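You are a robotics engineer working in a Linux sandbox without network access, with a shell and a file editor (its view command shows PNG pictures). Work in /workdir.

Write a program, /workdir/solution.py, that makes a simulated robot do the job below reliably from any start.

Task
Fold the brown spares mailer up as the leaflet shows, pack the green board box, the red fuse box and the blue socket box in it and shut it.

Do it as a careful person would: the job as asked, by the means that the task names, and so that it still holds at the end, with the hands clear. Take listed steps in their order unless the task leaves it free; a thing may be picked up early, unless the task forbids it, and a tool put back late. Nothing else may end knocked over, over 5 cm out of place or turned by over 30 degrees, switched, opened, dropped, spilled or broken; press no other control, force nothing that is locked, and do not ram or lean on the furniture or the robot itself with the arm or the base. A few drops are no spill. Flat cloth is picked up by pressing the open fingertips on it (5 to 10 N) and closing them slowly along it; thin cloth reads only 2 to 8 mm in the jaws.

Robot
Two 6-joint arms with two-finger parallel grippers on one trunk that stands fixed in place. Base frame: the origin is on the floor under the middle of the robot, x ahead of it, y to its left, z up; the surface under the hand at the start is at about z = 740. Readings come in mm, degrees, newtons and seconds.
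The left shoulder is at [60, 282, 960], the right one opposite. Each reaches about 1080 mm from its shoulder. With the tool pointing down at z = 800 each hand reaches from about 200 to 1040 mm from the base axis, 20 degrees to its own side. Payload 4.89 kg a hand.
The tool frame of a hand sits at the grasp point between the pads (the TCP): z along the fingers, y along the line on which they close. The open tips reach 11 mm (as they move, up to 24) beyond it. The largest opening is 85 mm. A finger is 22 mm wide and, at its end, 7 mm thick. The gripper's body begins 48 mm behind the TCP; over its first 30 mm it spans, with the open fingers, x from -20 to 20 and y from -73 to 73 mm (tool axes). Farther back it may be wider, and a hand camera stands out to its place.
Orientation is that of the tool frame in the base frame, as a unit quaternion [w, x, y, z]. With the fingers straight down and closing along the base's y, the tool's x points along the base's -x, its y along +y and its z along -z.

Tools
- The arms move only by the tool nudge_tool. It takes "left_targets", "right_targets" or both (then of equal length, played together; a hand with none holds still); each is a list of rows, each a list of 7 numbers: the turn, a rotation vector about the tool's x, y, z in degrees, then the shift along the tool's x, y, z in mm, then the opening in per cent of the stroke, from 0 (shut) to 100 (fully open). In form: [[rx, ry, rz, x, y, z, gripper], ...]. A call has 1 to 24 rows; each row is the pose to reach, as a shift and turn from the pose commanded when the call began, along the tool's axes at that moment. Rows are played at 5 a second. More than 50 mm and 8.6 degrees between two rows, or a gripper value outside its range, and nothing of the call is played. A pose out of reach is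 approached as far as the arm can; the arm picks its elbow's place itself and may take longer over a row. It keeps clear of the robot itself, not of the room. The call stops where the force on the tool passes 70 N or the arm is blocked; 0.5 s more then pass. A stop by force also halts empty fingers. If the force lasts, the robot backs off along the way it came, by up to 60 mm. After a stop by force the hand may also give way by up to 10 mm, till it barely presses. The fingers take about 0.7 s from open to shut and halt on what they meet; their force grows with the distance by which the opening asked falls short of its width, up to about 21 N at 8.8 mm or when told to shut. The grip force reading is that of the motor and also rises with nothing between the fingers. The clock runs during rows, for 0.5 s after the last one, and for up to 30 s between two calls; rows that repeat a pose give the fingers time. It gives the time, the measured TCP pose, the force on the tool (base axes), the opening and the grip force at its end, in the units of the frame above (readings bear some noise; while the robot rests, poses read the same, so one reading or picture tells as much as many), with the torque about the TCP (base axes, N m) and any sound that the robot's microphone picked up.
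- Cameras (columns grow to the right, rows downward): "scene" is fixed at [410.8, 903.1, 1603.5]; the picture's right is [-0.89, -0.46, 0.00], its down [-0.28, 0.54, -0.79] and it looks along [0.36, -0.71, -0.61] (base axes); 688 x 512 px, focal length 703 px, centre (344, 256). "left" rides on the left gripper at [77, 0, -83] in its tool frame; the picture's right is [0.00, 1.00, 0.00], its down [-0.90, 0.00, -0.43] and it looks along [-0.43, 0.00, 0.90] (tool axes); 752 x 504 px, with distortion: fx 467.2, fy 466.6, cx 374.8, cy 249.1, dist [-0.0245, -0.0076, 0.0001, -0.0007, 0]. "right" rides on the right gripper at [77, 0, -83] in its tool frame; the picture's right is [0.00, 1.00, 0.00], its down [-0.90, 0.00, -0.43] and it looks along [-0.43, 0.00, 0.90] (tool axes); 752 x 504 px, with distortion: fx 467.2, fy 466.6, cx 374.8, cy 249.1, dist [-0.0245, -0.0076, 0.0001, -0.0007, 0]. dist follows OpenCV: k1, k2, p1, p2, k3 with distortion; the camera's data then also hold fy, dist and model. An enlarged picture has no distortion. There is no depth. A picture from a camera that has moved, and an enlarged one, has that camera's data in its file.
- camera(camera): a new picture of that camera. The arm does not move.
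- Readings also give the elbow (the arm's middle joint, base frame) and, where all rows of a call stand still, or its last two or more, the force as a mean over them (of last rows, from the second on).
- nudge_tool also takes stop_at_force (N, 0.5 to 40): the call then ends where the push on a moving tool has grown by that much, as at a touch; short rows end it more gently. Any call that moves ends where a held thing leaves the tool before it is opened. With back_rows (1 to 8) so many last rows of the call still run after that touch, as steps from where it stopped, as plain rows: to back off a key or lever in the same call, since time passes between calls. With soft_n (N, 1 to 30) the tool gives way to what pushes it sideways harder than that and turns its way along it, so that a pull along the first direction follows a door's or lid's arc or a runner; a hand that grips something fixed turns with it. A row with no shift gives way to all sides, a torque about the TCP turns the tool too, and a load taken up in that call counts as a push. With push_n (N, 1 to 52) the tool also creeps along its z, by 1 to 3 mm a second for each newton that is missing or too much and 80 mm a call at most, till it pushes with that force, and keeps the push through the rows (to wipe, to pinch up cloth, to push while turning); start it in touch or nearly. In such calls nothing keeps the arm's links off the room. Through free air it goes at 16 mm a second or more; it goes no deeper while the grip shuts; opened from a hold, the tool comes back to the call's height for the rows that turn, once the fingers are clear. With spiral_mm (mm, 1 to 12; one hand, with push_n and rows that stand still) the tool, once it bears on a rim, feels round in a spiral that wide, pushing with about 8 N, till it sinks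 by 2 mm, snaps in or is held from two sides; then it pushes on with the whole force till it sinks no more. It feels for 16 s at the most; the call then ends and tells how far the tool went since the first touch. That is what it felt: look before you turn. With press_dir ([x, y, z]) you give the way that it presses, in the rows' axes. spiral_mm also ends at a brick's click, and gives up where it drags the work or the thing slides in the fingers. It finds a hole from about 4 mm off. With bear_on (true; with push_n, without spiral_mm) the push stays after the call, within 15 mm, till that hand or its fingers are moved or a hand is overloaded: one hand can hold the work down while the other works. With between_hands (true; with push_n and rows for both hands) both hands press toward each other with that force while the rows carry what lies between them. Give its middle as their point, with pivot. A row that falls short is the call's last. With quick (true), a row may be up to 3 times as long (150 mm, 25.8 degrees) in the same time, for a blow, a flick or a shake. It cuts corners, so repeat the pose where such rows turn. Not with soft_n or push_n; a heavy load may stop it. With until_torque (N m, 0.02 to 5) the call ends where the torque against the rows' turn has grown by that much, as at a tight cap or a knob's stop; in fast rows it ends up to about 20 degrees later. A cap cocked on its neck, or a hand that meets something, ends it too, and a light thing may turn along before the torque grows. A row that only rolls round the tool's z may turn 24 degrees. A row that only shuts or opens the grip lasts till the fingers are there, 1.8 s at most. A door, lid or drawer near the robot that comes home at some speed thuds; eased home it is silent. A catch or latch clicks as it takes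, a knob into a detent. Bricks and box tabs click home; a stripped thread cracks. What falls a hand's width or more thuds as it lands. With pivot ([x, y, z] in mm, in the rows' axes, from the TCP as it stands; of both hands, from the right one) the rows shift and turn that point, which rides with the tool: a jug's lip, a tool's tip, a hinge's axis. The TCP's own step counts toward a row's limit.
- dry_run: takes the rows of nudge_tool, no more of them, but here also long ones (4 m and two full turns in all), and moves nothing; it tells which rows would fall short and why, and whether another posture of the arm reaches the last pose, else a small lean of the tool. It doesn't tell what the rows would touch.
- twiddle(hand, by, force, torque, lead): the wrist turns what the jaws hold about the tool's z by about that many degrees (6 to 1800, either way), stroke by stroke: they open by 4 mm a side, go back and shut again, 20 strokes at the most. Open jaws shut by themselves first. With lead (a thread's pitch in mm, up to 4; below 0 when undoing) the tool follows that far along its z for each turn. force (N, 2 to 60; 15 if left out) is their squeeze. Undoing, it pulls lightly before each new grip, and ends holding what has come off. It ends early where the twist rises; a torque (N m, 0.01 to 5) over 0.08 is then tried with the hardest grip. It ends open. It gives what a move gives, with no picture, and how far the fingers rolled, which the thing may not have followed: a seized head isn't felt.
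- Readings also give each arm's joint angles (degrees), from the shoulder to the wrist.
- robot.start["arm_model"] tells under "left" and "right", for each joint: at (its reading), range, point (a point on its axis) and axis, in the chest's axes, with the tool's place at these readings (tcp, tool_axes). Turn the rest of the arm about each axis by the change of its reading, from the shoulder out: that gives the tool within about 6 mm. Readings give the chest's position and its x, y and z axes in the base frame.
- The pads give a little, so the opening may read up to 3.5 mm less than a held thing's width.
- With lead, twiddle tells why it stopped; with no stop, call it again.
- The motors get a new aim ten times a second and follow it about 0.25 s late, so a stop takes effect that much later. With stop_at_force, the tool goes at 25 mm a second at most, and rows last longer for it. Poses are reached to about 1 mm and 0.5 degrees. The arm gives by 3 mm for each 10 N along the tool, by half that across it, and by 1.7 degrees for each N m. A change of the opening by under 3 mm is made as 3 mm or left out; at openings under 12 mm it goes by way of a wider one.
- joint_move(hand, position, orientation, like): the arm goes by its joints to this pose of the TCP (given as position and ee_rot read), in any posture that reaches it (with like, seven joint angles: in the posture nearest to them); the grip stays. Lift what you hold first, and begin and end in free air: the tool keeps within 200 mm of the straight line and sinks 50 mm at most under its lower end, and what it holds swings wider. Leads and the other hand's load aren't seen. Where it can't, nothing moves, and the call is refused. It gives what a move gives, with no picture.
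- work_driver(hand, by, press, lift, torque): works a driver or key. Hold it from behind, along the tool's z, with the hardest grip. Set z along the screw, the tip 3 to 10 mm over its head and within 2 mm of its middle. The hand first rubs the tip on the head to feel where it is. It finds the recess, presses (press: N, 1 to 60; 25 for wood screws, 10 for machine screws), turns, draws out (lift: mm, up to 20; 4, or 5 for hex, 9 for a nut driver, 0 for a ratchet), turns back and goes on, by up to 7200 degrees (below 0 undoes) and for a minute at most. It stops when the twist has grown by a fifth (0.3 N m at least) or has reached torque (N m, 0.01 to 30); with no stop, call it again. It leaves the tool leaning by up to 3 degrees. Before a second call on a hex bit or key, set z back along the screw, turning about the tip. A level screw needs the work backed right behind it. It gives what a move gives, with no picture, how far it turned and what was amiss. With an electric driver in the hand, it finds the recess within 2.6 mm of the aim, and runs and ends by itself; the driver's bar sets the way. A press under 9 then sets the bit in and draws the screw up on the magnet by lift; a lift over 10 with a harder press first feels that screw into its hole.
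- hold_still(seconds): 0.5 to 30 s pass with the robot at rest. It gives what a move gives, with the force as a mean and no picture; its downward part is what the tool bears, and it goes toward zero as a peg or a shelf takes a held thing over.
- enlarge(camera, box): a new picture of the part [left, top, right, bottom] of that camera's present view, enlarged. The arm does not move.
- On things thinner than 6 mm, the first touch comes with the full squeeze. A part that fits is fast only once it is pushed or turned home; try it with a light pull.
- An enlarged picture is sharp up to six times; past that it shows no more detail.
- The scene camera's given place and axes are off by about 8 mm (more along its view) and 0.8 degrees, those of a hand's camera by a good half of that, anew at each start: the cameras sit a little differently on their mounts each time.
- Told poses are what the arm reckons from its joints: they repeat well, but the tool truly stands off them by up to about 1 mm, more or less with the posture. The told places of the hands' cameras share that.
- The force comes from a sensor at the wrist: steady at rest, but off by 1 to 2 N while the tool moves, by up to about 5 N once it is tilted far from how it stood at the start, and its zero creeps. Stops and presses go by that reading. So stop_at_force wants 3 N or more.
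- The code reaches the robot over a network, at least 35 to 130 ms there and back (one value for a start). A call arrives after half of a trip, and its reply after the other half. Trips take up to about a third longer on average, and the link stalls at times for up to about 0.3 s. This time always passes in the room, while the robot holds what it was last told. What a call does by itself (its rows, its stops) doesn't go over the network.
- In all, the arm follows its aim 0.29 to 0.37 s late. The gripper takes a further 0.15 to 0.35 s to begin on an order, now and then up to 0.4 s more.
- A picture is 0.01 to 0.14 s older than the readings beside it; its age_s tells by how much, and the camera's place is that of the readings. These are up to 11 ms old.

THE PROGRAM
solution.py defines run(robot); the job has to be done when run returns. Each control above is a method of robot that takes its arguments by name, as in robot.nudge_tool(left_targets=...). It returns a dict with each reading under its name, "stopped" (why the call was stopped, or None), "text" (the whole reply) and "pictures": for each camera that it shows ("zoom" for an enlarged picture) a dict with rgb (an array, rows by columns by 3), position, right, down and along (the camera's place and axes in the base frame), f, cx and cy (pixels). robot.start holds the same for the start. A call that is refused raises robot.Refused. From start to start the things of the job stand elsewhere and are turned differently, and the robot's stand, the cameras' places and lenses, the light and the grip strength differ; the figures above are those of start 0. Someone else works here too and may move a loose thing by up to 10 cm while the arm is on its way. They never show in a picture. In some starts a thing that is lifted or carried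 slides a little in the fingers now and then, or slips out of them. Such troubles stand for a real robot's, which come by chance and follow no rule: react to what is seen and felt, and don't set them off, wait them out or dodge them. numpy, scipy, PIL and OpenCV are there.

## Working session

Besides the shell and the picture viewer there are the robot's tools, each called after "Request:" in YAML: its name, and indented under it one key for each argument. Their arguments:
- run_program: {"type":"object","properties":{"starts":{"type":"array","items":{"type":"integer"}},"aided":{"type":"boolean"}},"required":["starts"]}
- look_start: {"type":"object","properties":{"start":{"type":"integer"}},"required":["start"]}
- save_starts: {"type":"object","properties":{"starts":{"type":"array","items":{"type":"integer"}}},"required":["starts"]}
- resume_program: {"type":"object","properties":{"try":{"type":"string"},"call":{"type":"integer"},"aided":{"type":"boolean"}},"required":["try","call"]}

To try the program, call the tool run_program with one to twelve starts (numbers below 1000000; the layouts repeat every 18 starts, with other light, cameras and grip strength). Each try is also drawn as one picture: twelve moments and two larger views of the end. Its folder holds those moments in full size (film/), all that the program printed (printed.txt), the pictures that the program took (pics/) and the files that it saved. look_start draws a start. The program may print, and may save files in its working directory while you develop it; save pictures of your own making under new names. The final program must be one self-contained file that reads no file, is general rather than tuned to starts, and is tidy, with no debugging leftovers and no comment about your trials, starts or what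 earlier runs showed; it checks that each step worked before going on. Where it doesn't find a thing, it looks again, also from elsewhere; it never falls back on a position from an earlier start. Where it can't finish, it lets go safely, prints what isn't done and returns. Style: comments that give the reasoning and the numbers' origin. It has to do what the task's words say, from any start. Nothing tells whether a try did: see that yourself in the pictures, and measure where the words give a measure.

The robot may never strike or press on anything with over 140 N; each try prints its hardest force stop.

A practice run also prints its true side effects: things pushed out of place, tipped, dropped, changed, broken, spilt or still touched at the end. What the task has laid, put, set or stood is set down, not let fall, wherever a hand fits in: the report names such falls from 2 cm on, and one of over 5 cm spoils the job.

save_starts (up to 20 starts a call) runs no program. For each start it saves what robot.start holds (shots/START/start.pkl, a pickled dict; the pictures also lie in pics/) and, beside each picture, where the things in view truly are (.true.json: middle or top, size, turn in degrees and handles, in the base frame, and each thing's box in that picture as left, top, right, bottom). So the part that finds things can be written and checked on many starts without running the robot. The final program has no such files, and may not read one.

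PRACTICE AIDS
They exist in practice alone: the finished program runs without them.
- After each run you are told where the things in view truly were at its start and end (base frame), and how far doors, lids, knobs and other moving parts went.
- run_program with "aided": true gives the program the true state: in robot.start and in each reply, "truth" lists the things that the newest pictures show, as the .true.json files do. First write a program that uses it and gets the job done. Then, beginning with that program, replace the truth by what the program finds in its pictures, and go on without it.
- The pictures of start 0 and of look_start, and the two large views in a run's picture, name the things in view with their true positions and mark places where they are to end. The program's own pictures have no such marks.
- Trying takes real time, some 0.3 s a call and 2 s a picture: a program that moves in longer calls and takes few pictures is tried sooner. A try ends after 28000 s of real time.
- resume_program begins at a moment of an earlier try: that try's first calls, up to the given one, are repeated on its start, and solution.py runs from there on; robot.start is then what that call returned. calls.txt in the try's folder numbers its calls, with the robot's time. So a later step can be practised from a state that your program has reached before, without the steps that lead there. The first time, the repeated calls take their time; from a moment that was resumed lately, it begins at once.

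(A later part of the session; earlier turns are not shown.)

View /tmp/leaf.png

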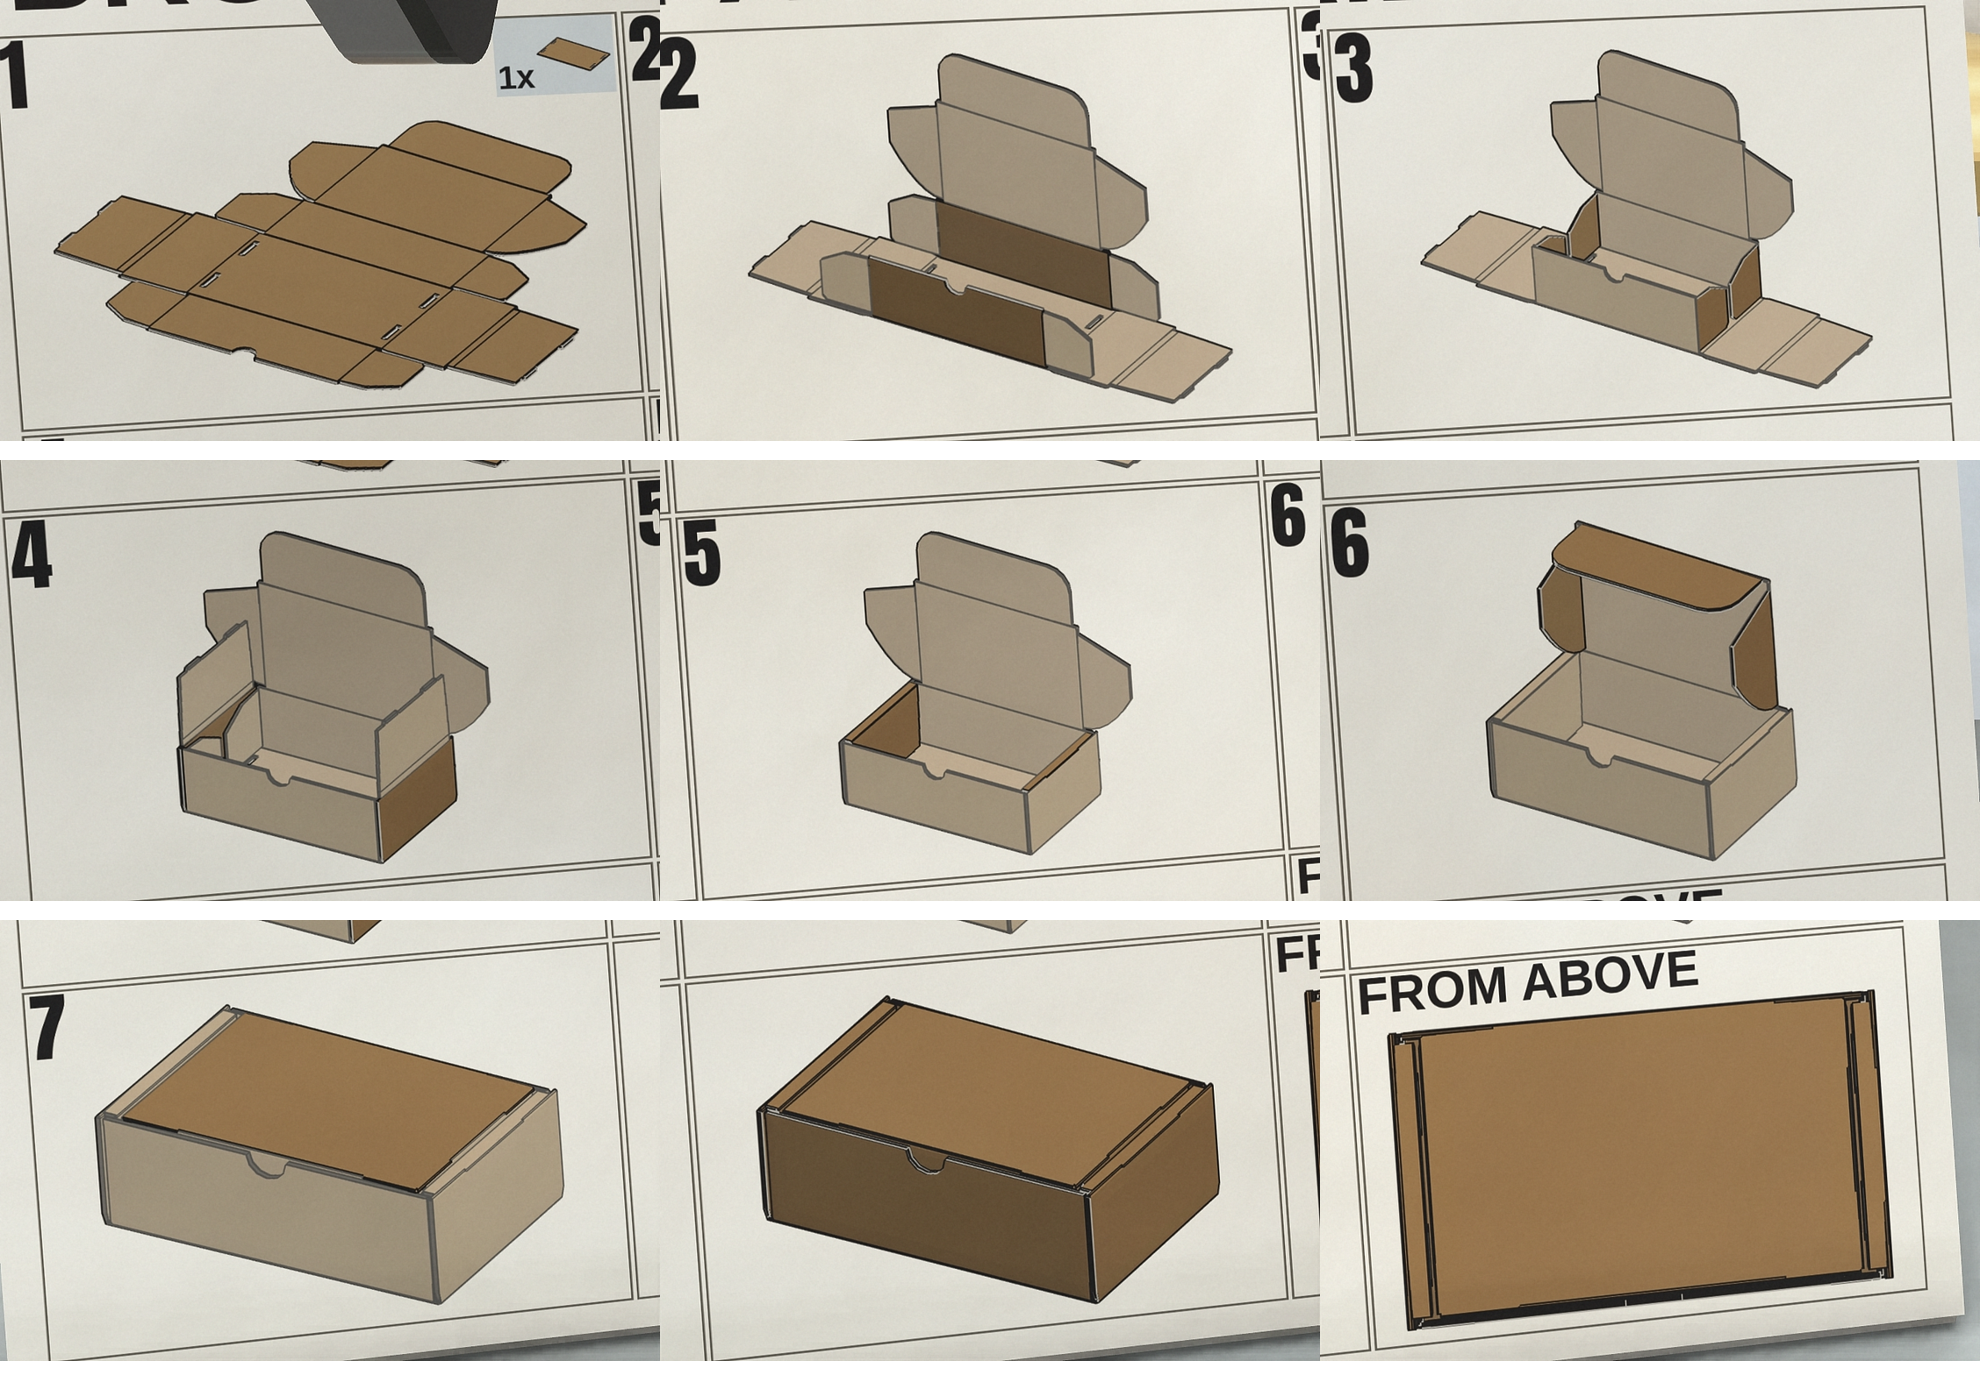

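View /workdir/runs/003_start0/pics/017_left.png

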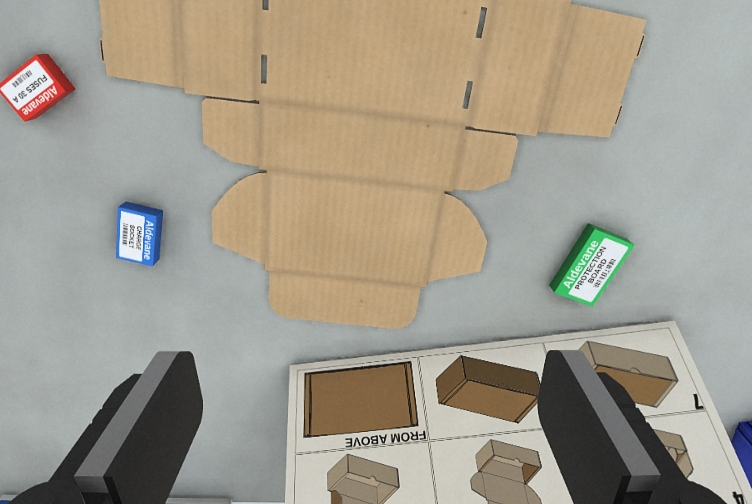

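View /workdir/runs/003_start0/pics/024_left.png

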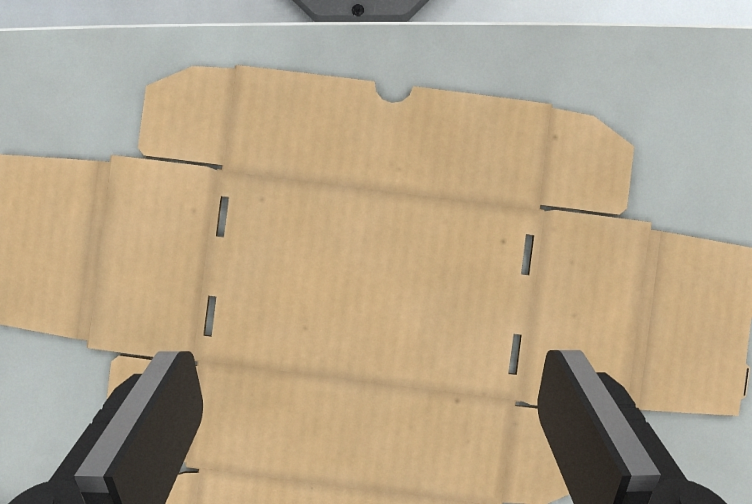

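```bash
cd /workdir; python3 -c "
import json,glob,numpy as np
T={}
for f in glob.glob('runs/003_start0/truth*.json'):
    d=json.load(open(f))
    if isinstance(d,dict): print(d.keys()); d=d.get('things',d)
    for t in d: T[t['name']]=t
for n,t in T.items(): print(t)
"
python3 -c "
import json,numpy as np,collections
acc=collections.defaultdict(list)
for s in range(18):
    T={}
    for c in ['scene','left','right']:
        for t in json.load(open(f'/workdir/shots/{s}/pics/000_{c}.true.json'))['things']:
            T[t['name']]=t
    m=T['brown spares mailer']
    a=np.radians(m['yaw']);R=np.array([[np.cos(a),-np.sin(a),0],[np.sin(a),np.cos(a),0],[0,0,1]])
    for n,t in T.items():
        if 'pivot' in t:
            acc[n].append(np.r_[R.T@(np.array(t['pivot'])-m['centre']),R.T@(np.array(t['centre'])-m['centre']),R.T@np.array(t['axis']), R.T@(np.array(t['handles'][0])-m['centre']) if 'handles' in t else [0,0,0]])
for n,v in acc.items(): print(n[20:],len(v),np.round(np.mean(v,0),1))
"
```

```text
{'name': 'brown spares mailer', 'centre': [733.0, 28.0, 741.0], 'size': [186.0, 108.0, 3.0], 'yaw': -97.0, 'tilt': 0, 'foot_top_z': [740.0, 743.0]}
{'name': 'green board box', 'centre': [936.0, 244.0, 748.0], 'size': [75.0, 46.0, 16.0], 'yaw': 158.0, 'tilt': 0, 'foot_top_z': [740.0, 756.0]}
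{'name': 'brown spares mailer inside', 'top': [737.0, 27.0, 743.0], 'size': [142.0, 81.0], 'yaw': -97.0}
{'name': 'red fuse box', 'centre': [762.0, -258.0, 748.0], 'size': [50.0, 34.0, 16.0], 'yaw': -60.0, 'tilt': 0, 'foot_top_z': [740.0, 756.0]}
{'name': 'blue socket box', 'centre': [898.0, -198.0, 748.0], 'size': [55.0, 36.0, 16.0], 'yaw': -15.0, 'tilt': 0, 'foot_top_z': [740.0, 756.0]}
{'name': 'brown spares mailer right inner wall', 'centre': [709.0, -162.0, 741.0], 'handles': [[706.0, -184.0, 741.0]], 'moves': 'turns', 'axis': [-0.99, 0.13, 0.0], 'pivot': [713.0, -132.0, 741.0], 'now': 0.0, 'shut_open': [90.0, 0.0]}
{'name': 'brown spares mailer right wall top', 'centre': [713.0, -129.0, 741.0], 'moves': 'turns', 'axis': [-0.99, 0.13, 0.0], 'pivot': [714.0, -126.0, 741.0], 'now': 0.0, 'shut_open': [90.0, 0.0]}
{'name': 'brown spares mailer right front ear', 'centre': [637.0, -75.0, 741.0], 'handles': [[638.0, -93.0, 741.0]], 'moves': 'turns', 'axis': [-0.99, 0.13, 0.0], 'pivot': [637.0, -51.0, 741.0], 'now': -0.0, 'shut_open': [90.0, 0.0]}
{'name': 'brown spares mailer right outer wall', 'centre': [718.0, -96.0, 741.0], 'moves': 'turns', 'axis': [-0.99, 0.13, 0.0], 'pivot': [722.0, -65.0, 741.0], 'now': -0.0, 'shut_open': [90.0, 0.0]}
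{'name': 'brown spares mailer left back ear', 'centre': [830.0, 130.0, 741.0], 'handles': [[829.0, 148.0, 741.0]], 'moves': 'turns', 'axis': [0.99, -0.13, 0.0], 'pivot': [829.0, 106.0, 741.0], 'now': 0.0, 'shut_open': [90.0, 0.0]}
{'name': 'brown spares mailer left lid wing', 'centre': [913.0, 110.0, 741.0], 'handles': [[926.0, 130.0, 741.0]], 'moves': 'turns', 'axis': [0.99, -0.13, 0.0], 'pivot': [908.0, 88.0, 741.0], 'now': 0.0, 'shut_open': [90.0, 0.0]}
{'name': 'brown spares mailer right back ear', 'centre': [801.0, -96.0, 741.0], 'handles': [[795.0, -113.0, 741.0]], 'moves': 'turns', 'axis': [-0.99, 0.13, 0.0], 'pivot': [807.0, -72.0, 741.0], 'now': 0.0, 'shut_open': [90.0, 0.0]}
{'name': 'brown spares mailer back wall', 'centre': [817.0, 17.0, 741.0], 'moves': 'turns', 'axis': [-0.13, -0.99, 0.0], 'pivot': [787.0, 21.0, 741.0], 'now': -0.0, 'shut_open': [90.0, 0.0]}
{'name': 'brown spares mailer lid', 'centre': [900.0, 6.0, 741.0], 'moves': 'turns', 'axis': [-0.13, -0.99, 0.0], 'pivot': [847.0, 13.0, 741.0], 'now': -0.0, 'shut_open': [90.0, 0.0]}
{'name': 'brown spares mailer left outer wall', 'centre': [749.0, 151.0, 741.0], 'moves': 'turns', 'axis': [0.99, -0.13, 0.0], 'pivot': [745.0, 120.0, 741.0], 'now': -0.0, 'shut_open': [90.0, 0.0]}
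{'name': 'brown spares mailer left wall top', 'centre': [753.0, 184.0, 741.0], 'moves': 'turns', 'axis': [0.99, -0.13, 0.0], 'pivot': [753.0, 181.0, 741.0], 'now': 0.0, 'shut_open': [90.0, 0.0]}
{'name': 'brown spares mailer front wall', 'centre': [650.0, 38.0, 741.0], 'moves': 'turns', 'axis': [0.13, 0.99, 0.0], 'pivot': [680.0, 34.0, 741.0], 'now': 0.0, 'shut_open': [90.0, 0.0]}
{'name': 'brown spares mailer left front ear', 'centre': [665.0, 151.0, 741.0], 'handles': [[672.0, 168.0, 741.0]], 'moves': 'turns', 'axis': [0.99, -0.13, 0.0], 'pivot': [660.0, 127.0, 741.0], 'now': -0.0, 'shut_open': [90.0, 0.0]}
{'name': 'brown spares mailer right lid wing', 'centre': [887.0, -97.0, 741.0], 'handles': [[895.0, -120.0, 741.0]], 'moves': 'turns', 'axis': [-0.99, 0.13, 0.0], 'pivot': [887.0, -75.0, 741.0], 'now': 0.0, 'shut_open': [90.0, 0.0]}
right inner wall 14 [161.2  -0.5   0.  191.2  -0.7   0.   -0.   -1.    0.  213.6  -0.8   0. ]
left inner wall 16 [-161.     0.4    0.  -191.1    0.6    0.     0.     1.     0.  -213.4
    0.6    0. ]
left front ear 15 [ -90.1  -85.     0.  -114.   -82.8    0.     0.     1.     0.  -132.1
  -78.7    0. ]
right wall top 14 [154.4  -0.5   0.  158.1  -0.5   0.   -0.   -1.    0.    0.    0.    0. ]
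right front ear 14 [ 89.7 -85.5   0.  113.6 -83.4   0.   -0.   -1.    0.  131.8 -79.6   0. ]
left wall top 15 [-154.2    0.5    0.  -157.8    0.4    0.     0.     1.     0.     0.
    0.     0. ]
right outer wall 14 [ 93.3  -0.2   0.  124.1  -0.4   0.   -0.   -1.    0.    0.    0.    0. ]
left outer wall 14 [ -93.1    0.2    0.  -124.     0.3    0.     0.     1.     0.     0.
    0.     0. ]
right back ear 13 [ 90.2  85.    0.  114.1  82.7   0.   -0.   -1.    0.  132.1  78.9   0. ]
left back ear 14 [ -89.5   85.5    0.  -113.3   83.6    0.     0.     1.     0.  -131.5
   79.6    0. ]
front wall 15 [ -0.  -53.9   0.   -0.1 -84.2   0.   -1.    0.    0.    0.    0.    0. ]
tuck flap 6 [  1.1 219.7   0.    1.2 246.8   0.    1.   -0.    0.    1.4 265.7   0. ]
right lid wing 7 [ 82.7 165.3   0.  104.8 167.1   0.   -0.   -1.    0.  126.6 177.8   0. ]
lid 6 [  0.5 114.9   0.    1.  167.3   0.    1.   -0.    0.    0.    0.    0. ]
left lid wing 9 [ -81.2  166.2    0.  -103.6  168.3    0.     0.     1.     0.  -125.
  179.1    0. ]
back wall 9 [ 0.3 53.9  0.   0.5 84.7  0.   1.  -0.   0.   0.   0.   0. ]
```

```bash
cd /workdir; cat > dev/lib0.py <<'EOF'
import numpy as np, json, math, cv2
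from scipy.spatial.transform import Rotation as Rot
np.set_printoptions(precision=1, suppress=True, linewidth=200)
HANDS=('left','right')
DOWN=np.diag([-1.,1,-1])
def rot(axis,deg):
    a={'x':[1,0,0],'y':[0,1,0],'z':[0,0,1]}[axis] if isinstance(axis,str) else axis
    a=np.array(a,float)
    return Rot.from_rotvec(a/np.linalg.norm(a)*np.radians(deg)).as_matrix()
def quat(R):
    q=Rot.from_matrix(R).as_quat(); return [float(q[3]),float(q[0]),float(q[1]),float(q[2])]
def unit(v):
    v=np.array(v,float); return v/np.linalg.norm(v)
def frame(z,x):
    z=unit(z); x=np.array(x,float); x=unit(x-z*(x@z)); return np.c_[x,np.cross(z,x),z]
class Bot:
    def __init__(s,robot):
        s.robot=robot; s.r=robot.start; s.cmd={}; s.grip={}; s.T={}
        for h in HANDS:
            s.cmd[h]=s.pose(h); s.grip[h]=min(100,max(0,round(s.r[h+'_grip_width']/0.85)))
            if s.grip[h]<3: s.grip[h]=0
        s.note(s.r)
    def note(s,r):
        t=r.get('truth')
        if t:
            for x in t: s.T[x['name'].replace('brown spares mailer ','')]=x
    def pose(s,h):
        q=s.r[h+'_ee_rot']
        return np.array(s.r[h+'_position'],float), Rot.from_quat([q[1],q[2],q[3],q[0]]).as_matrix()
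    def force(s,h): return np.array(s.r[h+'_wrist_force'])
    def sync(s,h): s.cmd[h]=s.pose(h)
    def rows(s,paths,step,turn):
        n=len(next(iter(paths.values())))
        cur={h:(*s.cmd[h],s.grip[h]) for h in paths}; out={h:[] for h in paths}
        for i in range(n):
            k=1; tg={}
            for h in paths:
                w=paths[h][i]; p0,R0,g0=cur[h]
                p=p0 if w[0] is None else np.array(w[0],float); R=R0 if w[1] is None else w[1]
                g=w[2] if len(w)>2 and w[2] is not None else g0
                rv=Rot.from_matrix(R0.T@R).as_rotvec()
                tg[h]=(p,R,g,rv)
                k=max(k,math.ceil(np.linalg.norm(p-p0)/step-1e-6),math.ceil(np.degrees(np.linalg.norm(rv))/turn-1e-6))
            for h in paths:
                p0,R0,g0=cur[h]; p,R,g,rv=tg[h]
                for j in range(1,k+1):
                    out[h].append((p0+(p-p0)*j/k,R0@Rot.from_rotvec(rv*j/k).as_matrix(),g))
                cur[h]=(p,R,g)
        return out
    def rel(s,h,rows):
        p0,R0=s.cmd[h]
        return [[*map(float,np.degrees(Rot.from_matrix(R0.T@R).as_rotvec())),*map(float,R0.T@(p-p0)),float(g)] for p,R,g in rows]
    def go(s,paths,step=40,turn=8,**kw):
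        out=s.rows(paths,step,turn); n=len(next(iter(out.values())))
        for a in range(0,n,24):
            args={h+'_targets':s.rel(h,out[h][a:a+24]) for h in out}
            s.r=s.robot.nudge_tool(**args,**kw); s.note(s.r)
            for h in out:
                p,R,g=out[h][a:a+24][-1]; s.cmd[h]=(p,R); s.grip[h]=g
            if s.r['stopped']:
                for h in out: s.sync(h)
                return s.r['stopped']
        return None
    def dry(s,paths):
        out=s.rows(paths,4000,720)
        return s.robot.dry_run(**{h+'_targets':s.rel(h,out[h]) for h in out})['text']
    def jm(s,h,p,R,**kw):
        s.r=s.robot.joint_move(hand=h,position=[float(x) for x in p],orientation=quat(R),**kw); s.note(s.r)
        s.cmd[h]=(np.array(p,float),R)
    def pic(s,c,box=None):
        r=s.robot.camera(camera=c) if box is None else s.robot.enlarge(camera=c,box=[int(b) for b in box])
        s.note(r); return r['pictures'][c if box is None else 'zoom']
    def angles(s):
        return ' '.join('%s=%.0f'%(''.join(w[0] for w in n.split()) if ' ' in n else n,t['now']) for n,t in s.T.items() if 'now' in t)
def project(cam,P):
    P=np.atleast_2d(P)-cam['position']
    z=P@cam['along']; x=P@cam['right']/z; y=P@cam['down']/z
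    if 'dist' in cam:
        k1,k2,p1,p2,k3=cam['dist']; r2=x*x+y*y; d=1+k1*r2+k2*r2**2+k3*r2**3
        x,y=x*d+2*p1*x*y+p2*(r2+2*x*x), y*d+p1*(r2+2*y*y)+2*p2*x*y
    return np.c_[cam['cx']+cam['f']*x,cam['cy']+cam.get('fy',cam['f'])*y]
EOF
cat > dev/mk.sh <<'EOF'
#!/bin/bash
# usage: mk.sh file1 file2 ... -> solution.py
cd /workdir/dev; cat "$@" > /workdir/solution.py; python3 -m py_compile /workdir/solution.py
EOF
chmod +x dev/mk.sh
cat > dev/e1.py <<'EOF'
def run(robot):
    b=Bot(robot)
    # right hand hangs down; the left camera looks at it horizontally from +y
    P=np.array([620.,-150,1000])
    b.go({'right':[(P,DOWN,100)]})
    print(b.r['text'], b.r['pictures'].keys())
    Rl=frame([0,-np.cos(np.radians(25.5)),np.sin(np.radians(25.5))*-1],[0,0,-1])
    Rl=frame([0,-np.cos(np.radians(25.5)),-np.sin(np.radians(25.5))],[0,0,-1])
    b.jm('left',[620,200,1050],Rl)
    c=b.pic('left'); print({k:v for k,v in c.items() if k!='rgb'})
    for a,g in ((0,0),(90,0),(90,50),(90,100),(-90,0)):
        b.go({'right':[(P,rot('z',a)@DOWN,g)]*5})
        print(a,g,b.r['right_grip_width'],b.r['right_position'],b.r['right_joint angles'])
        c=b.pic('left')
        u=project(c,P)[0]
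        b.pic('left',[u[0]-110,u[1]-45,u[0]+110,u[1]+102])
EOF
dev/mk.sh lib0.py e1.py
```

```text
(no output)
```

Request:
run_program:
  starts: [0]
  aided: true

```text
start 0: the program ran to its end; ended at 24 s after 19 calls; force stops 0; side effects: none; picture: runs/004_start0/film.png
truly, at the start (base frame, mm): brown spares mailer middle [733.0, 28.0, 741.0], turned -97.0 degrees; green board box middle [936.0, 244.0, 748.0], turned 158.0 degrees; brown spares mailer inside top [737.0, 27.0, 743.0], turned -97.0 degrees; red fuse box middle [762.0, -258.0, 748.0], turned -60.0 degrees; blue socket box middle [898.0, -198.0, 748.0], turned -15.0 degrees; brown spares mailer right inner wall middle [709.0, -162.0, 741.0], turned to 0.0 degrees (shut 90.0, open 0.0); brown spares mailer left inner wall middle [758.0, 217.0, 741.0], turned to 0.0 degrees (shut 90.0, open 0.0); brown spares mailer left front ear middle [665.0, 151.0, 741.0], turned to -0.0 degrees (shut 90.0, open 0.0); brown spares mailer right wall top middle [713.0, -129.0, 741.0], turned to 0.0 degrees (shut 90.0, open 0.0); brown spares mailer right front ear middle [637.0, -75.0, 741.0], turned to -0.0 degrees (shut 90.0, open 0.0); brown spares mailer left wall top middle [753.0, 184.0, 741.0], turned to 0.0 degrees (shut 90.0, open 0.0); brown spares mailer right outer wall middle [718.0, -96.0, 741.0], turned to -0.0 degrees (shut 90.0, open 0.0); brown spares mailer left outer wall middle [749.0, 151.0, 741.0], turned to -0.0 degrees (shut 90.0, open 0.0); brown spares mailer right back ear middle [801.0, -96.0, 741.0], turned to 0.0 degrees (shut 90.0, open 0.0); brown spares mailer left back ear middle [830.0, 130.0, 741.0], turned to 0.0 degrees (shut 90.0, open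 0.0); brown spares mailer front wall middle [650.0, 38.0, 741.0], turned to 0.0 degrees (shut 90.0, open 0.0)
truly, at the end (base frame, mm): brown spares mailer middle [733.0, 28.0, 741.0], turned -97.0 degrees; green board box middle [936.0, 244.0, 748.0], turned 158.0 degrees; red fuse box middle [762.0, -258.0, 748.0], turned -60.0 degrees; blue socket box middle [898.0, -198.0, 748.0], turned -15.0 degrees; brown spares mailer right front ear middle [637.0, -75.0, 741.0], turned to -0.0 degrees (shut 90.0, open 0.0); brown spares mailer right inner wall middle [709.0, -162.0, 741.0], turned to 0.0 degrees (shut 90.0, open 0.0); brown spares mailer right wall top middle [713.0, -129.0, 741.0], turned to 0.0 degrees (shut 90.0, open 0.0); brown spares mailer right outer wall middle [718.0, -96.0, 741.0], turned to -0.0 degrees (shut 90.0, open 0.0); brown spares mailer left front ear middle [665.0, 151.0, 741.0], turned to -0.0 degrees (shut 90.0, open 0.0); brown spares mailer right back ear middle [801.0, -96.0, 741.0], turned to 0.0 degrees (shut 90.0, open 0.0); brown spares mailer front wall middle [650.0, 38.0, 741.0], turned to 0.0 degrees (shut 90.0, open 0.0); brown spares mailer left wall top middle [753.0, 184.0, 741.0], turned to 0.0 degrees (shut 90.0, open 0.0); brown spares mailer left outer wall middle [749.0, 151.0, 741.0], turned to -0.0 degrees (shut 90.0, open 0.0); brown spares mailer left inner wall middle [758.0, 217.0, 741.0], turned to 0.0 degrees (shut 90.0, open 0.0); brown spares mailer back wall middle [817.0, 17.0, 741.0], turned to -0.0 degrees (shut 90.0, open 0.0); brown spares mailer right lid wing middle [887.0, -97.0, 741.0], turned to 0.0 degrees (shut 90.0, open 0.0)
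truly, parts that move: brown spares mailer right inner wall turns from 90 (shut) to 0 (open) degrees: 0 at the start, 0 to 0 on the way, 0 at the end; brown spares mailer left inner wall turns from 90 (shut) to 0 (open) degrees: 0 at the start, 0 to 0 on the way, 0 at the end; brown spares mailer left front ear turns from 90 (shut) to 0 (open) degrees: -0 at the start, -0 to -0 on the way, -0 at the end; brown spares mailer right wall top turns from 90 (shut) to 0 (open) degrees: 0 at the start, 0 to 0 on the way, 0 at the end; brown spares mailer right front ear turns from 90 (shut) to 0 (open) degrees: -0 at the start, -0 to -0 on the way, -0 at the end; brown spares mailer left wall top turns from 90 (shut) to 0 (open) degrees: 0 at the start, 0 to 0 on the way, 0 at the end; brown spares mailer right outer wall turns from 90 (shut) to 0 (open) degrees: -0 at the start, -0 to -0 on the way, -0 at the end; brown spares mailer left outer wall turns from 90 (shut) to 0 (open) degrees: -0 at the start, -0 to -0 on the way, -0 at the end
clock: 1.3
left_position: [646.2, 286.8, 992.5]
left_ee_rot: [0.0, 0.0, 1.0, 0.0]
left_wrist_force: [0.2, 0.0, 0.1]
left_moment: [0.01, 0.03, 0.0]
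left_grip_width: 85.0
left_finger_force: 0.2
left_joint angles: [-0.1, 16.0, 0.0, 93.9, 110.0, 90.0, -0.1]
left_elbow: [176.9, 412.9, 1368.1]
right_position: [620.1, -149.7, 1000.0]
right_ee_rot: [-0.001, 0.0, 1.0, -0.001]
right_wrist_force: [-0.2, 0.0, -0.2]
right_moment: [0.0, -0.03, -0.01]
right_grip_width: 85.0
right_finger_force: 0.1
right_joint angles: [13.3, 18.5, 0.0, 89.5, 107.8, 90.1, 13.4]
right_elbow: [190.0, -381.8, 1362.9]
right joints allow a turn about the tool's z of: [160.0, -180.0]
chest position: [0.1, 0.1, 959.9]
chest axes: [[1.0, 0.0001, -0.0001], [-0.0001, 1.0, 0.0], [0.0001, 0.0, 1.0]] dict_keys([])
{'position': array([ 619.5,  308.4, 1016.2]), 'right': array([1., 0., 0.]), 'down': array([-0.,  0.,  1.]), 'along': array([ 0., -1.,  0.]), 'f': 467.2, 'cx': 374.8, 'cy': 249.1, 'fy': 466.6, 'dist': array([-0., -0.,  0., -0.,  0.]), 'model': 'radial', 'age_s': 0.079}
0 0 0.0 [620.2, -150.0, 1000.1] [13.3, 18.4, 0.0, 89.5, 108.0, 90.0, 13.3]
90 0 0.0 [620.1, -150.0, 1000.1] [13.3, 18.5, 0.0, 89.5, 107.8, 89.9, -76.7]
90 50 42.7 [620.1, -150.0, 1000.1] [13.3, 18.5, 0.0, 89.5, 107.8, 89.9, -76.7]
90 100 85.0 [620.2, -150.0, 1000.1] [13.3, 18.5, 0.0, 89.5, 107.8, 89.9, -76.7]
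-90 0 0.0 [619.9, -150.0, 1000.0] [13.3, 18.4, 0.0, 89.5, 107.9, 90.0, 103.2]
```

```bash
cd /workdir; cat > dev/sheet.py <<'EOF'
#!/usr/bin/env python3
"""sheet.py RUN [glob] [cols] [width] [from] [to] -> /tmp/s.png"""
import sys,glob,os
from PIL import Image, ImageDraw
run=sys.argv[1]
if not os.path.isdir(run):
    run=sorted(glob.glob('/workdir/runs/*'))[-1] if run=='last' else sorted(glob.glob('/workdir/runs/%s*'%run))[-1]
pat=sys.argv[2] if len(sys.argv)>2 else '*'
cols=int(sys.argv[3]) if len(sys.argv)>3 else 3
w=int(sys.argv[4]) if len(sys.argv)>4 else 520
fs=sorted(f for p in pat.split(',') for f in glob.glob(run+'/pics/'+p+'.png') if not os.path.basename(f).startswith('000'))
a=int(sys.argv[5]) if len(sys.argv)>5 else 0
b=int(sys.argv[6]) if len(sys.argv)>6 else len(fs)
print(run,len(fs)); fs=fs[a:b]
h=int(w*0.72)
W=Image.new('RGB',(cols*w,((len(fs)+cols-1)//cols)*h),'white')
for i,f in enumerate(fs):
    im=Image.open(f).convert('RGB'); s=min(w/im.width,h/im.height); im=im.resize((int(im.width*s),int(im.height*s)),Image.LANCZOS)
    d=ImageDraw.Draw(im); d.rectangle([0,0,64,12],fill='white'); d.text((2,0),os.path.basename(f)[:-4],fill='red')
    W.paste(im,((i%cols)*w,(i//cols)*h))
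W.save('/tmp/s.png')
EOF
chmod +x dev/sheet.py; dev/sheet.py last '*' 4 500
```

```text
/workdir/runs/004_start0 11
```

View /tmp/s.png

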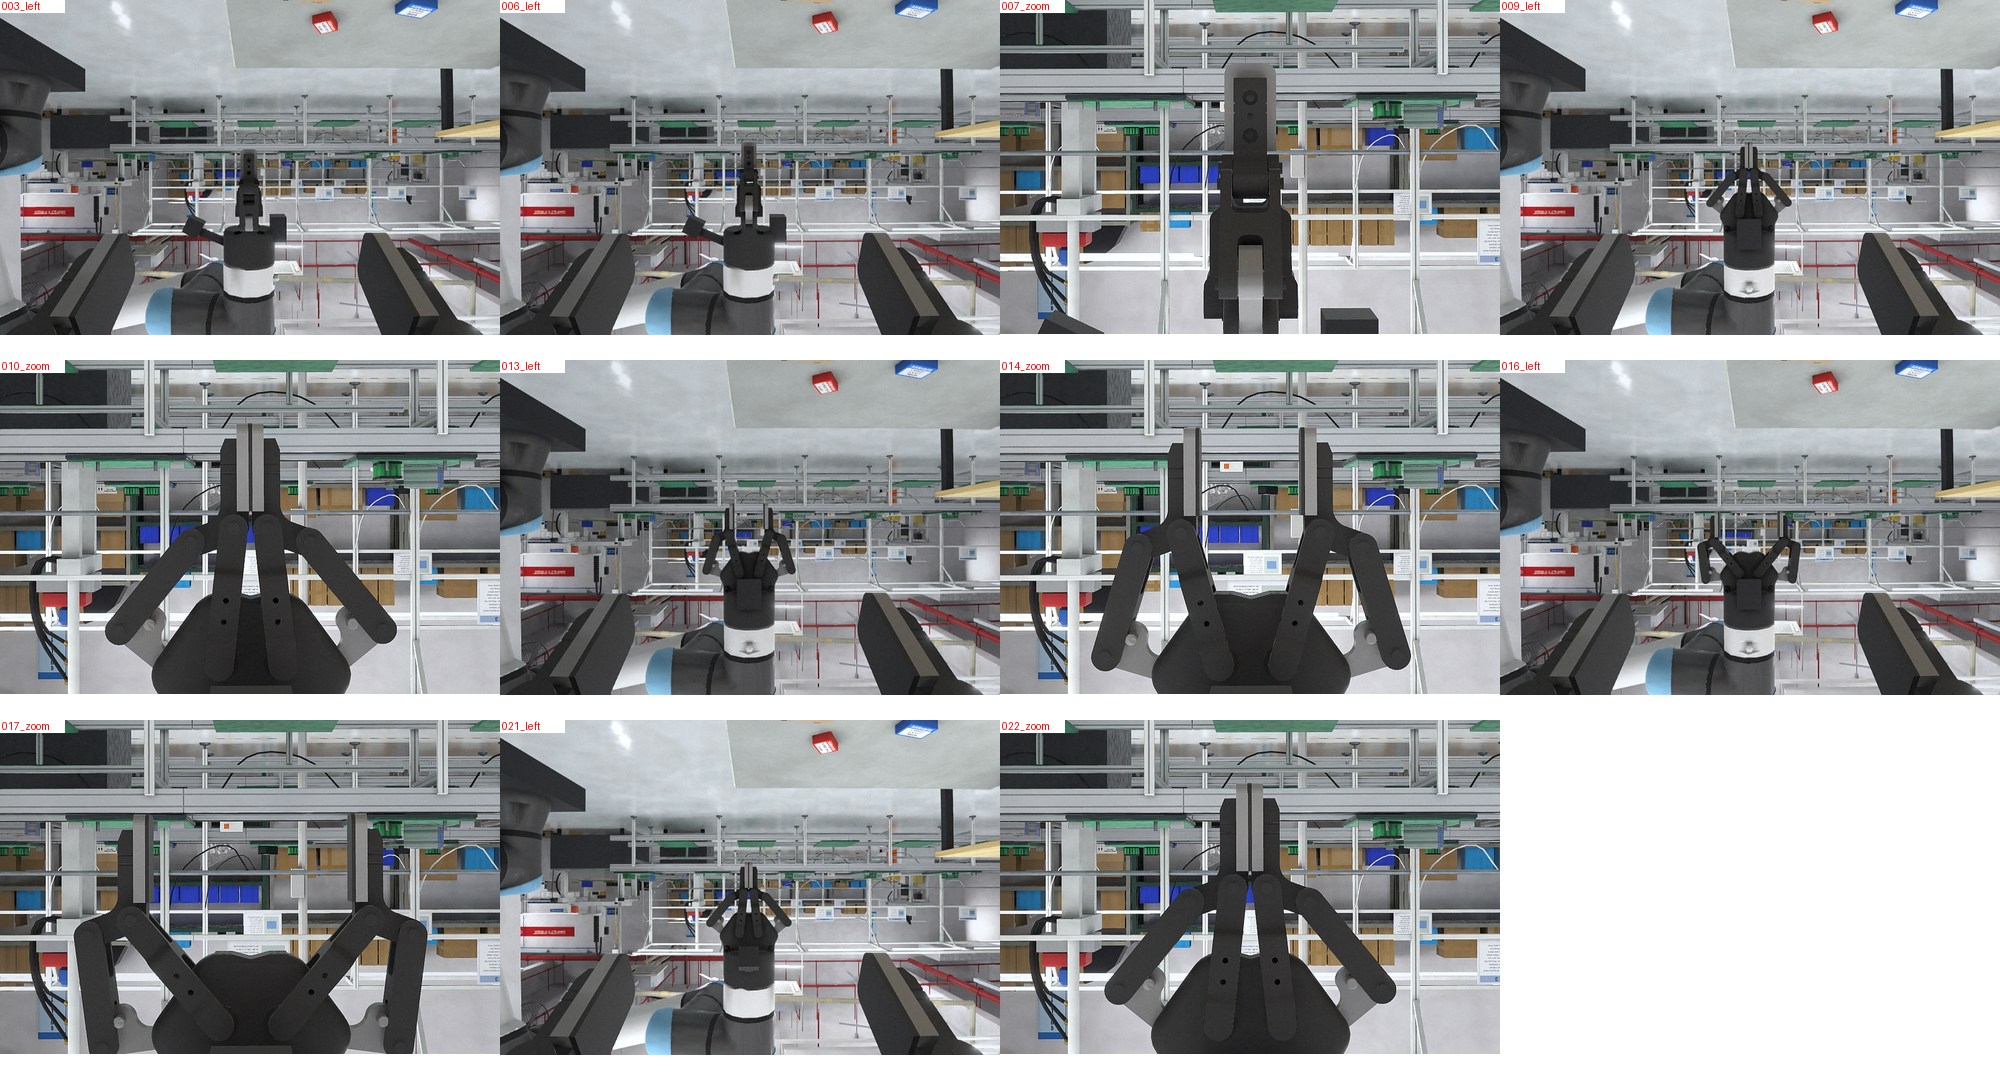

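```bash
cd /workdir; cat > dev/util.py <<'EOF'
import json,numpy as np,cv2,glob
exec(open('/workdir/dev/lib0.py').read())
def load(f):
    f=f[:-4] if f.endswith('.png') else f
    c={k:(np.array(v) if isinstance(v,list) else v) for k,v in json.load(open(f+'.json')).items()}
    c['rgb']=cv2.imread(f+'.png')[:,:,::-1].copy(); return c
def ortho(c,O,U,V,ur,vr,s):
    u=np.arange(ur[0],ur[1],1/s); v=np.arange(vr[1],vr[0],-1/s)
    uu,vv=np.meshgrid(u,v)
    P=np.array(O)+uu.reshape(-1,1)*np.array(U)+vv.reshape(-1,1)*np.array(V)
    m=project(c,P).astype(np.float32).reshape(len(v),len(u),2)
    return cv2.remap(c['rgb'],m[...,0],m[...,1],cv2.INTER_CUBIC)
def grid(im,ur,vr,s,d=10,lab=2):
    im=im.copy(); o=im.copy()
    for u in range(int(np.ceil(ur[0]/d)*d),int(ur[1]),d):
        x=int(round((u-ur[0])*s)); cv2.line(o,(x,0),(x,im.shape[0]),(255,0,0) if u%(5*d)==0 else (255,255,0),1)
    for v in range(int(np.ceil(vr[0]/d)*d),int(vr[1]),d):
        y=int(round((vr[1]-v)*s)); cv2.line(o,(0,y),(im.shape[1],y),(255,0,0) if v%(5*d)==0 else (255,255,0),1)
    im=cv2.addWeighted(im,.6,o,.4,0)
    for u in range(int(np.ceil(ur[0]/d/lab)*d*lab),int(ur[1]),d*lab):
        cv2.putText(im,str(u),(int((u-ur[0])*s)-10,12),0,.4,(255,0,255),1)
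    for v in range(int(np.ceil(vr[0]/d/lab)*d*lab),int(vr[1]),d*lab):
        cv2.putText(im,str(v),(0,int((vr[1]-v)*s)+4),0,.4,(255,0,255),1)
    return im
def save(im,f='/tmp/s.png'): cv2.imwrite(f,im[:,:,::-1])
EOF
python3 - <<'EOF'
exec(open('/workdir/dev/util.py').read())
R='/workdir/runs/004_start0/pics/'
P=[620,-150,1000]
ims=[]
for f,ur,vr,s in (('006_left',(-130,70),(-40,260),2.4),('009_left',(-100,100),(-40,260),2.4)):
    im=ortho(load(R+f),P,[1,0,0],[0,0,1],ur,vr,s); im=(255*(im/255.)**.6).astype(np.uint8)
    ims.append(grid(im,ur,vr,s))
a=np.hstack(ims); ims=[]
for f in ('010_zoom','017_zoom'):
    ur=(-80,80);vr=(-35,85)
    im=ortho(load(R+f),P,[1,0,0],[0,0,1],ur,vr,3); im=(255*(im/255.)**.6).astype(np.uint8)
    ims.append(grid(im,ur,vr,3))
b=np.vstack(ims)
save(np.hstack([a,b]))
EOF
```

```text
(no output)
```

View /tmp/s.png

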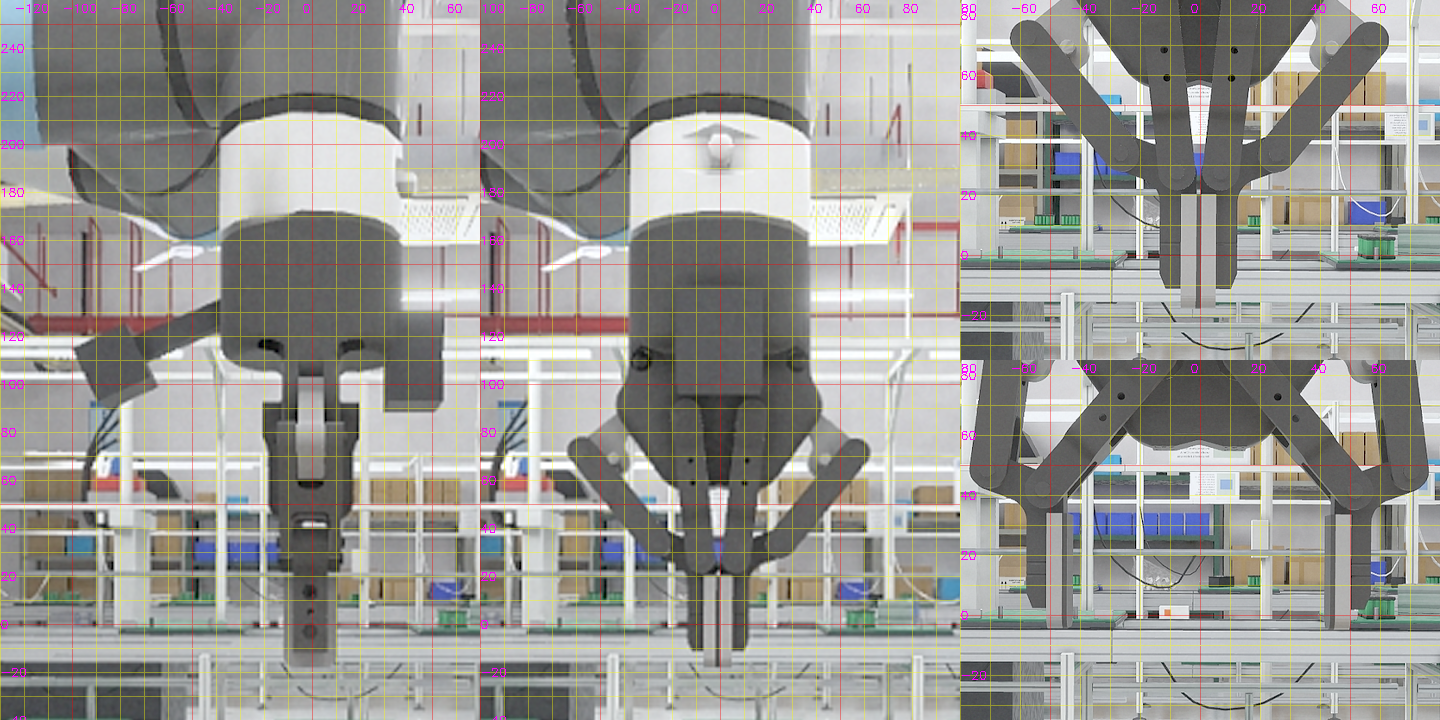

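```bash
cd /workdir; python3 - <<'EOF'
exec(open('/workdir/dev/util.py').read())
R='/workdir/runs/003_start0/pics/'
a=np.radians(-97.3); X=np.array([np.cos(a),np.sin(a),0]); Y=np.array([-np.sin(a),np.cos(a),0])
O=[733,28,743]
ur=(-240,240);vr=(-130,290);s=2
ims=[grid(ortho(load(R+f),O,X,Y,ur,vr,s),ur,vr,s) for f in ('017_left','024_left')]
save(np.hstack(ims))
EOF
```

```text
(no output)
```

View /tmp/s.png

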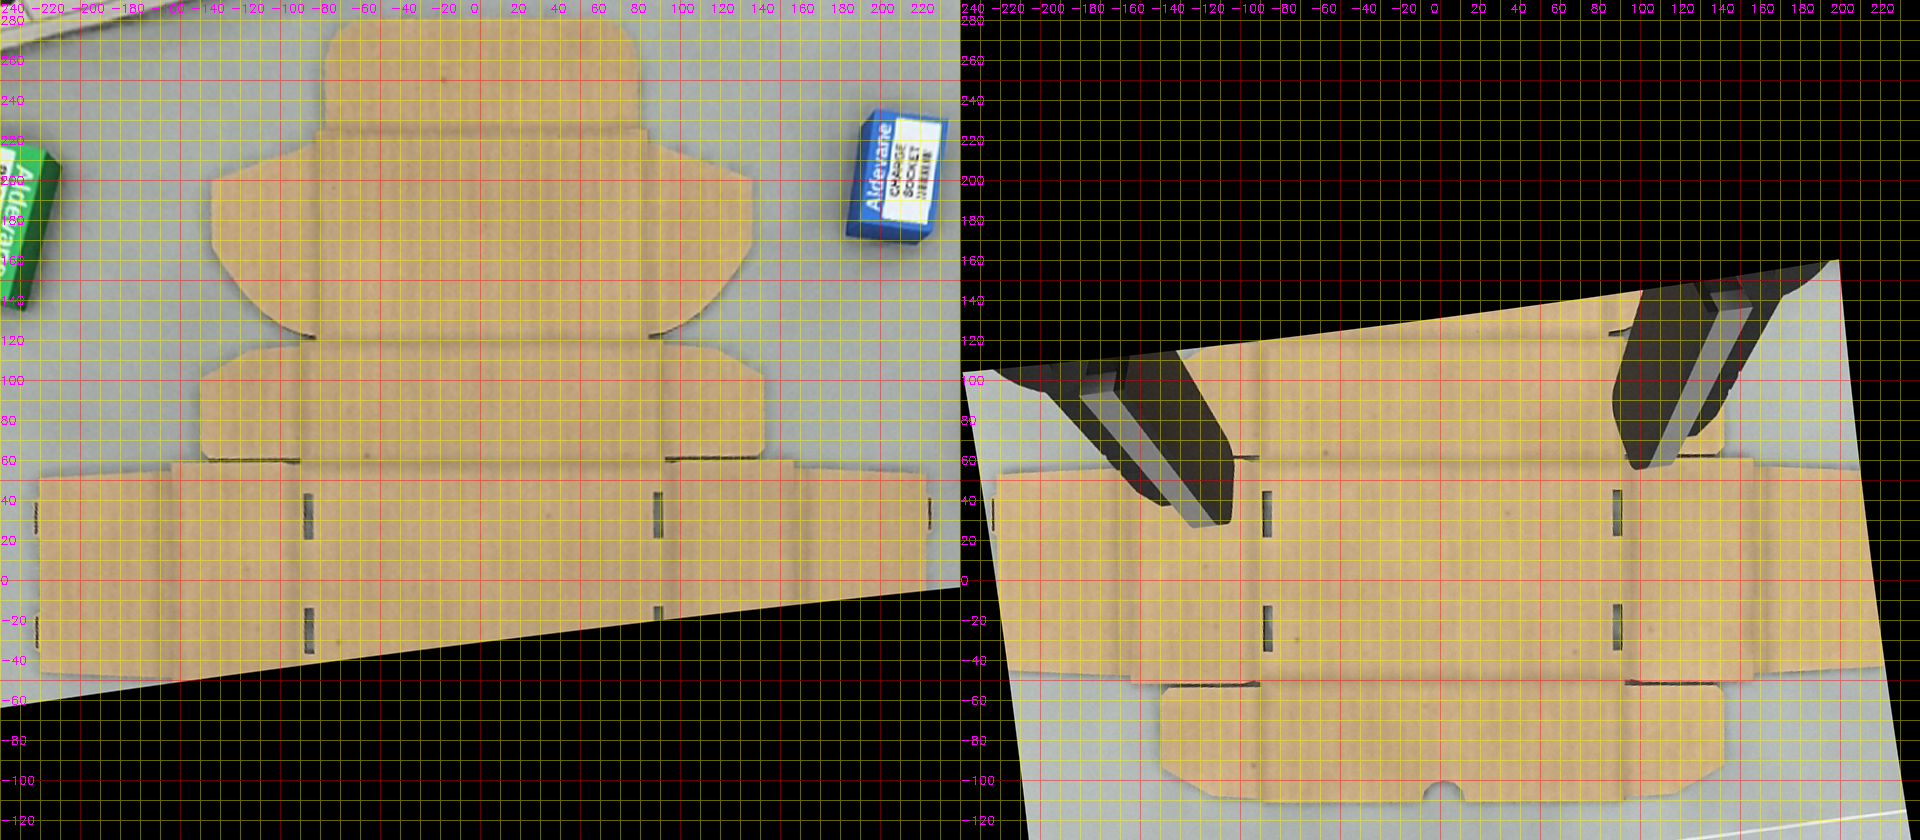

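```bash
cd /workdir; cat > dev/lib1.py <<'EOF'
class Blank:
    def __init__(s,b):
        m=b.T['brown spares mailer']; a=m['yaw']
        s.R=rot('z',a); s.O=np.array([m['centre'][0],m['centre'][1],740.])
    def w(s,p): return s.O+s.R@np.array(p,float)
    def l(s,p): return s.R.T@(np.array(p,float)-s.O)
    def tip(s,p,z,x,g=0,L=24.):
        R=s.R@frame(z,x); return (s.w(p)-R[:,2]*L,R,g)
def sd(a): return math.sin(math.radians(a))
def cd(a): return math.cos(math.radians(a))
def shot(b,B,half=260,c=(0,40,40)):
    cam=b.robot.start['pictures'].get('scene') if b.robot.start.get('pictures') else None
    if not hasattr(b,'scene'): b.scene=cam or b.pic('scene')
    cam=b.scene; P=B.w(c); u=project(cam,P)[0]; r=half*cam['f']/np.linalg.norm(P-cam['position'])
    b.pic('scene',[max(0,u[0]-r),max(0,u[1]-r*.74),min(688,u[0]+r),min(512,u[1]+r*.74)])
def st(b,B,tag=''):
    o=tag
    for h in HANDS:
        p,R=b.pose(h); o+=' | %s tip %s F %s'%(h[0],B.l(p+R[:,2]*24),B.R.T@b.force(h))
    print(o,b.r['stopped'] or '', '|', b.angles(), b.r.get('sound',''))
EOF
cat > dev/e2.py <<'EOF'
def run(robot):
    b=Bot(robot); b.T['brown spares mailer']['yaw']=-97.3; B=Blank(b)
    zr=[-sd(30),0,-cd(30)]; xr=[0,-1,0]
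    b.go({'right':[B.tip([70,0,120],zr,xr),B.tip([70,0,15],zr,xr)],'left':[B.tip([-100,-135,200],[0,0,-1],xr),B.tip([-60,-135,60],[0,0,-1],xr)]})
    st(b,B,'pre')
    b.go({'right':[B.tip([70,0,0],zr,xr)]},step=2,stop_at_force=5); st(b,B,'touch')
    print(b.r['text'], list(b.r.keys()))
    p,R=b.cmd['right']; b.go({'right':[(p-[0,0,3],R,0)]}); st(b,B,'press')
    b.go({'left':[B.tip([-60,-135,8],[0,0,-1],xr)]}); st(b,B,'l')
    b.go({'left':[B.tip([-60,-135,-5],[0,0,-1],xr)]},step=1,stop_at_force=3); st(b,B,'ltouch')
    shot(b,B)
    for z in (1,0.5,0,-0.5):
        b.go({'left':[B.tip([-60,-135,z],[0,0,-1],xr)]}); st(b,B,'z%.1f'%z)
    b.go({'left':[B.tip([-60,-135,0.7],[0,0,-1],xr)]});
    for y in (-128,-127,-126,-125.5,-125):
        b.go({'left':[B.tip([-60,y,0.7],[0,0,-1],xr)]}); st(b,B,'y%.1f'%y)
    for a in (3,6,10,15,20,30):
        b.go({'left':[B.tip([-60,-54-11-60*cd(a),0.7+60*sd(a)],[0,0,-1],xr)]},step=2); st(b,B,'a%.1f'%a)
    shot(b,B);st(b,B)
EOF
dev/mk.sh lib0.py lib1.py e2.py
```

```text
(no output)
```

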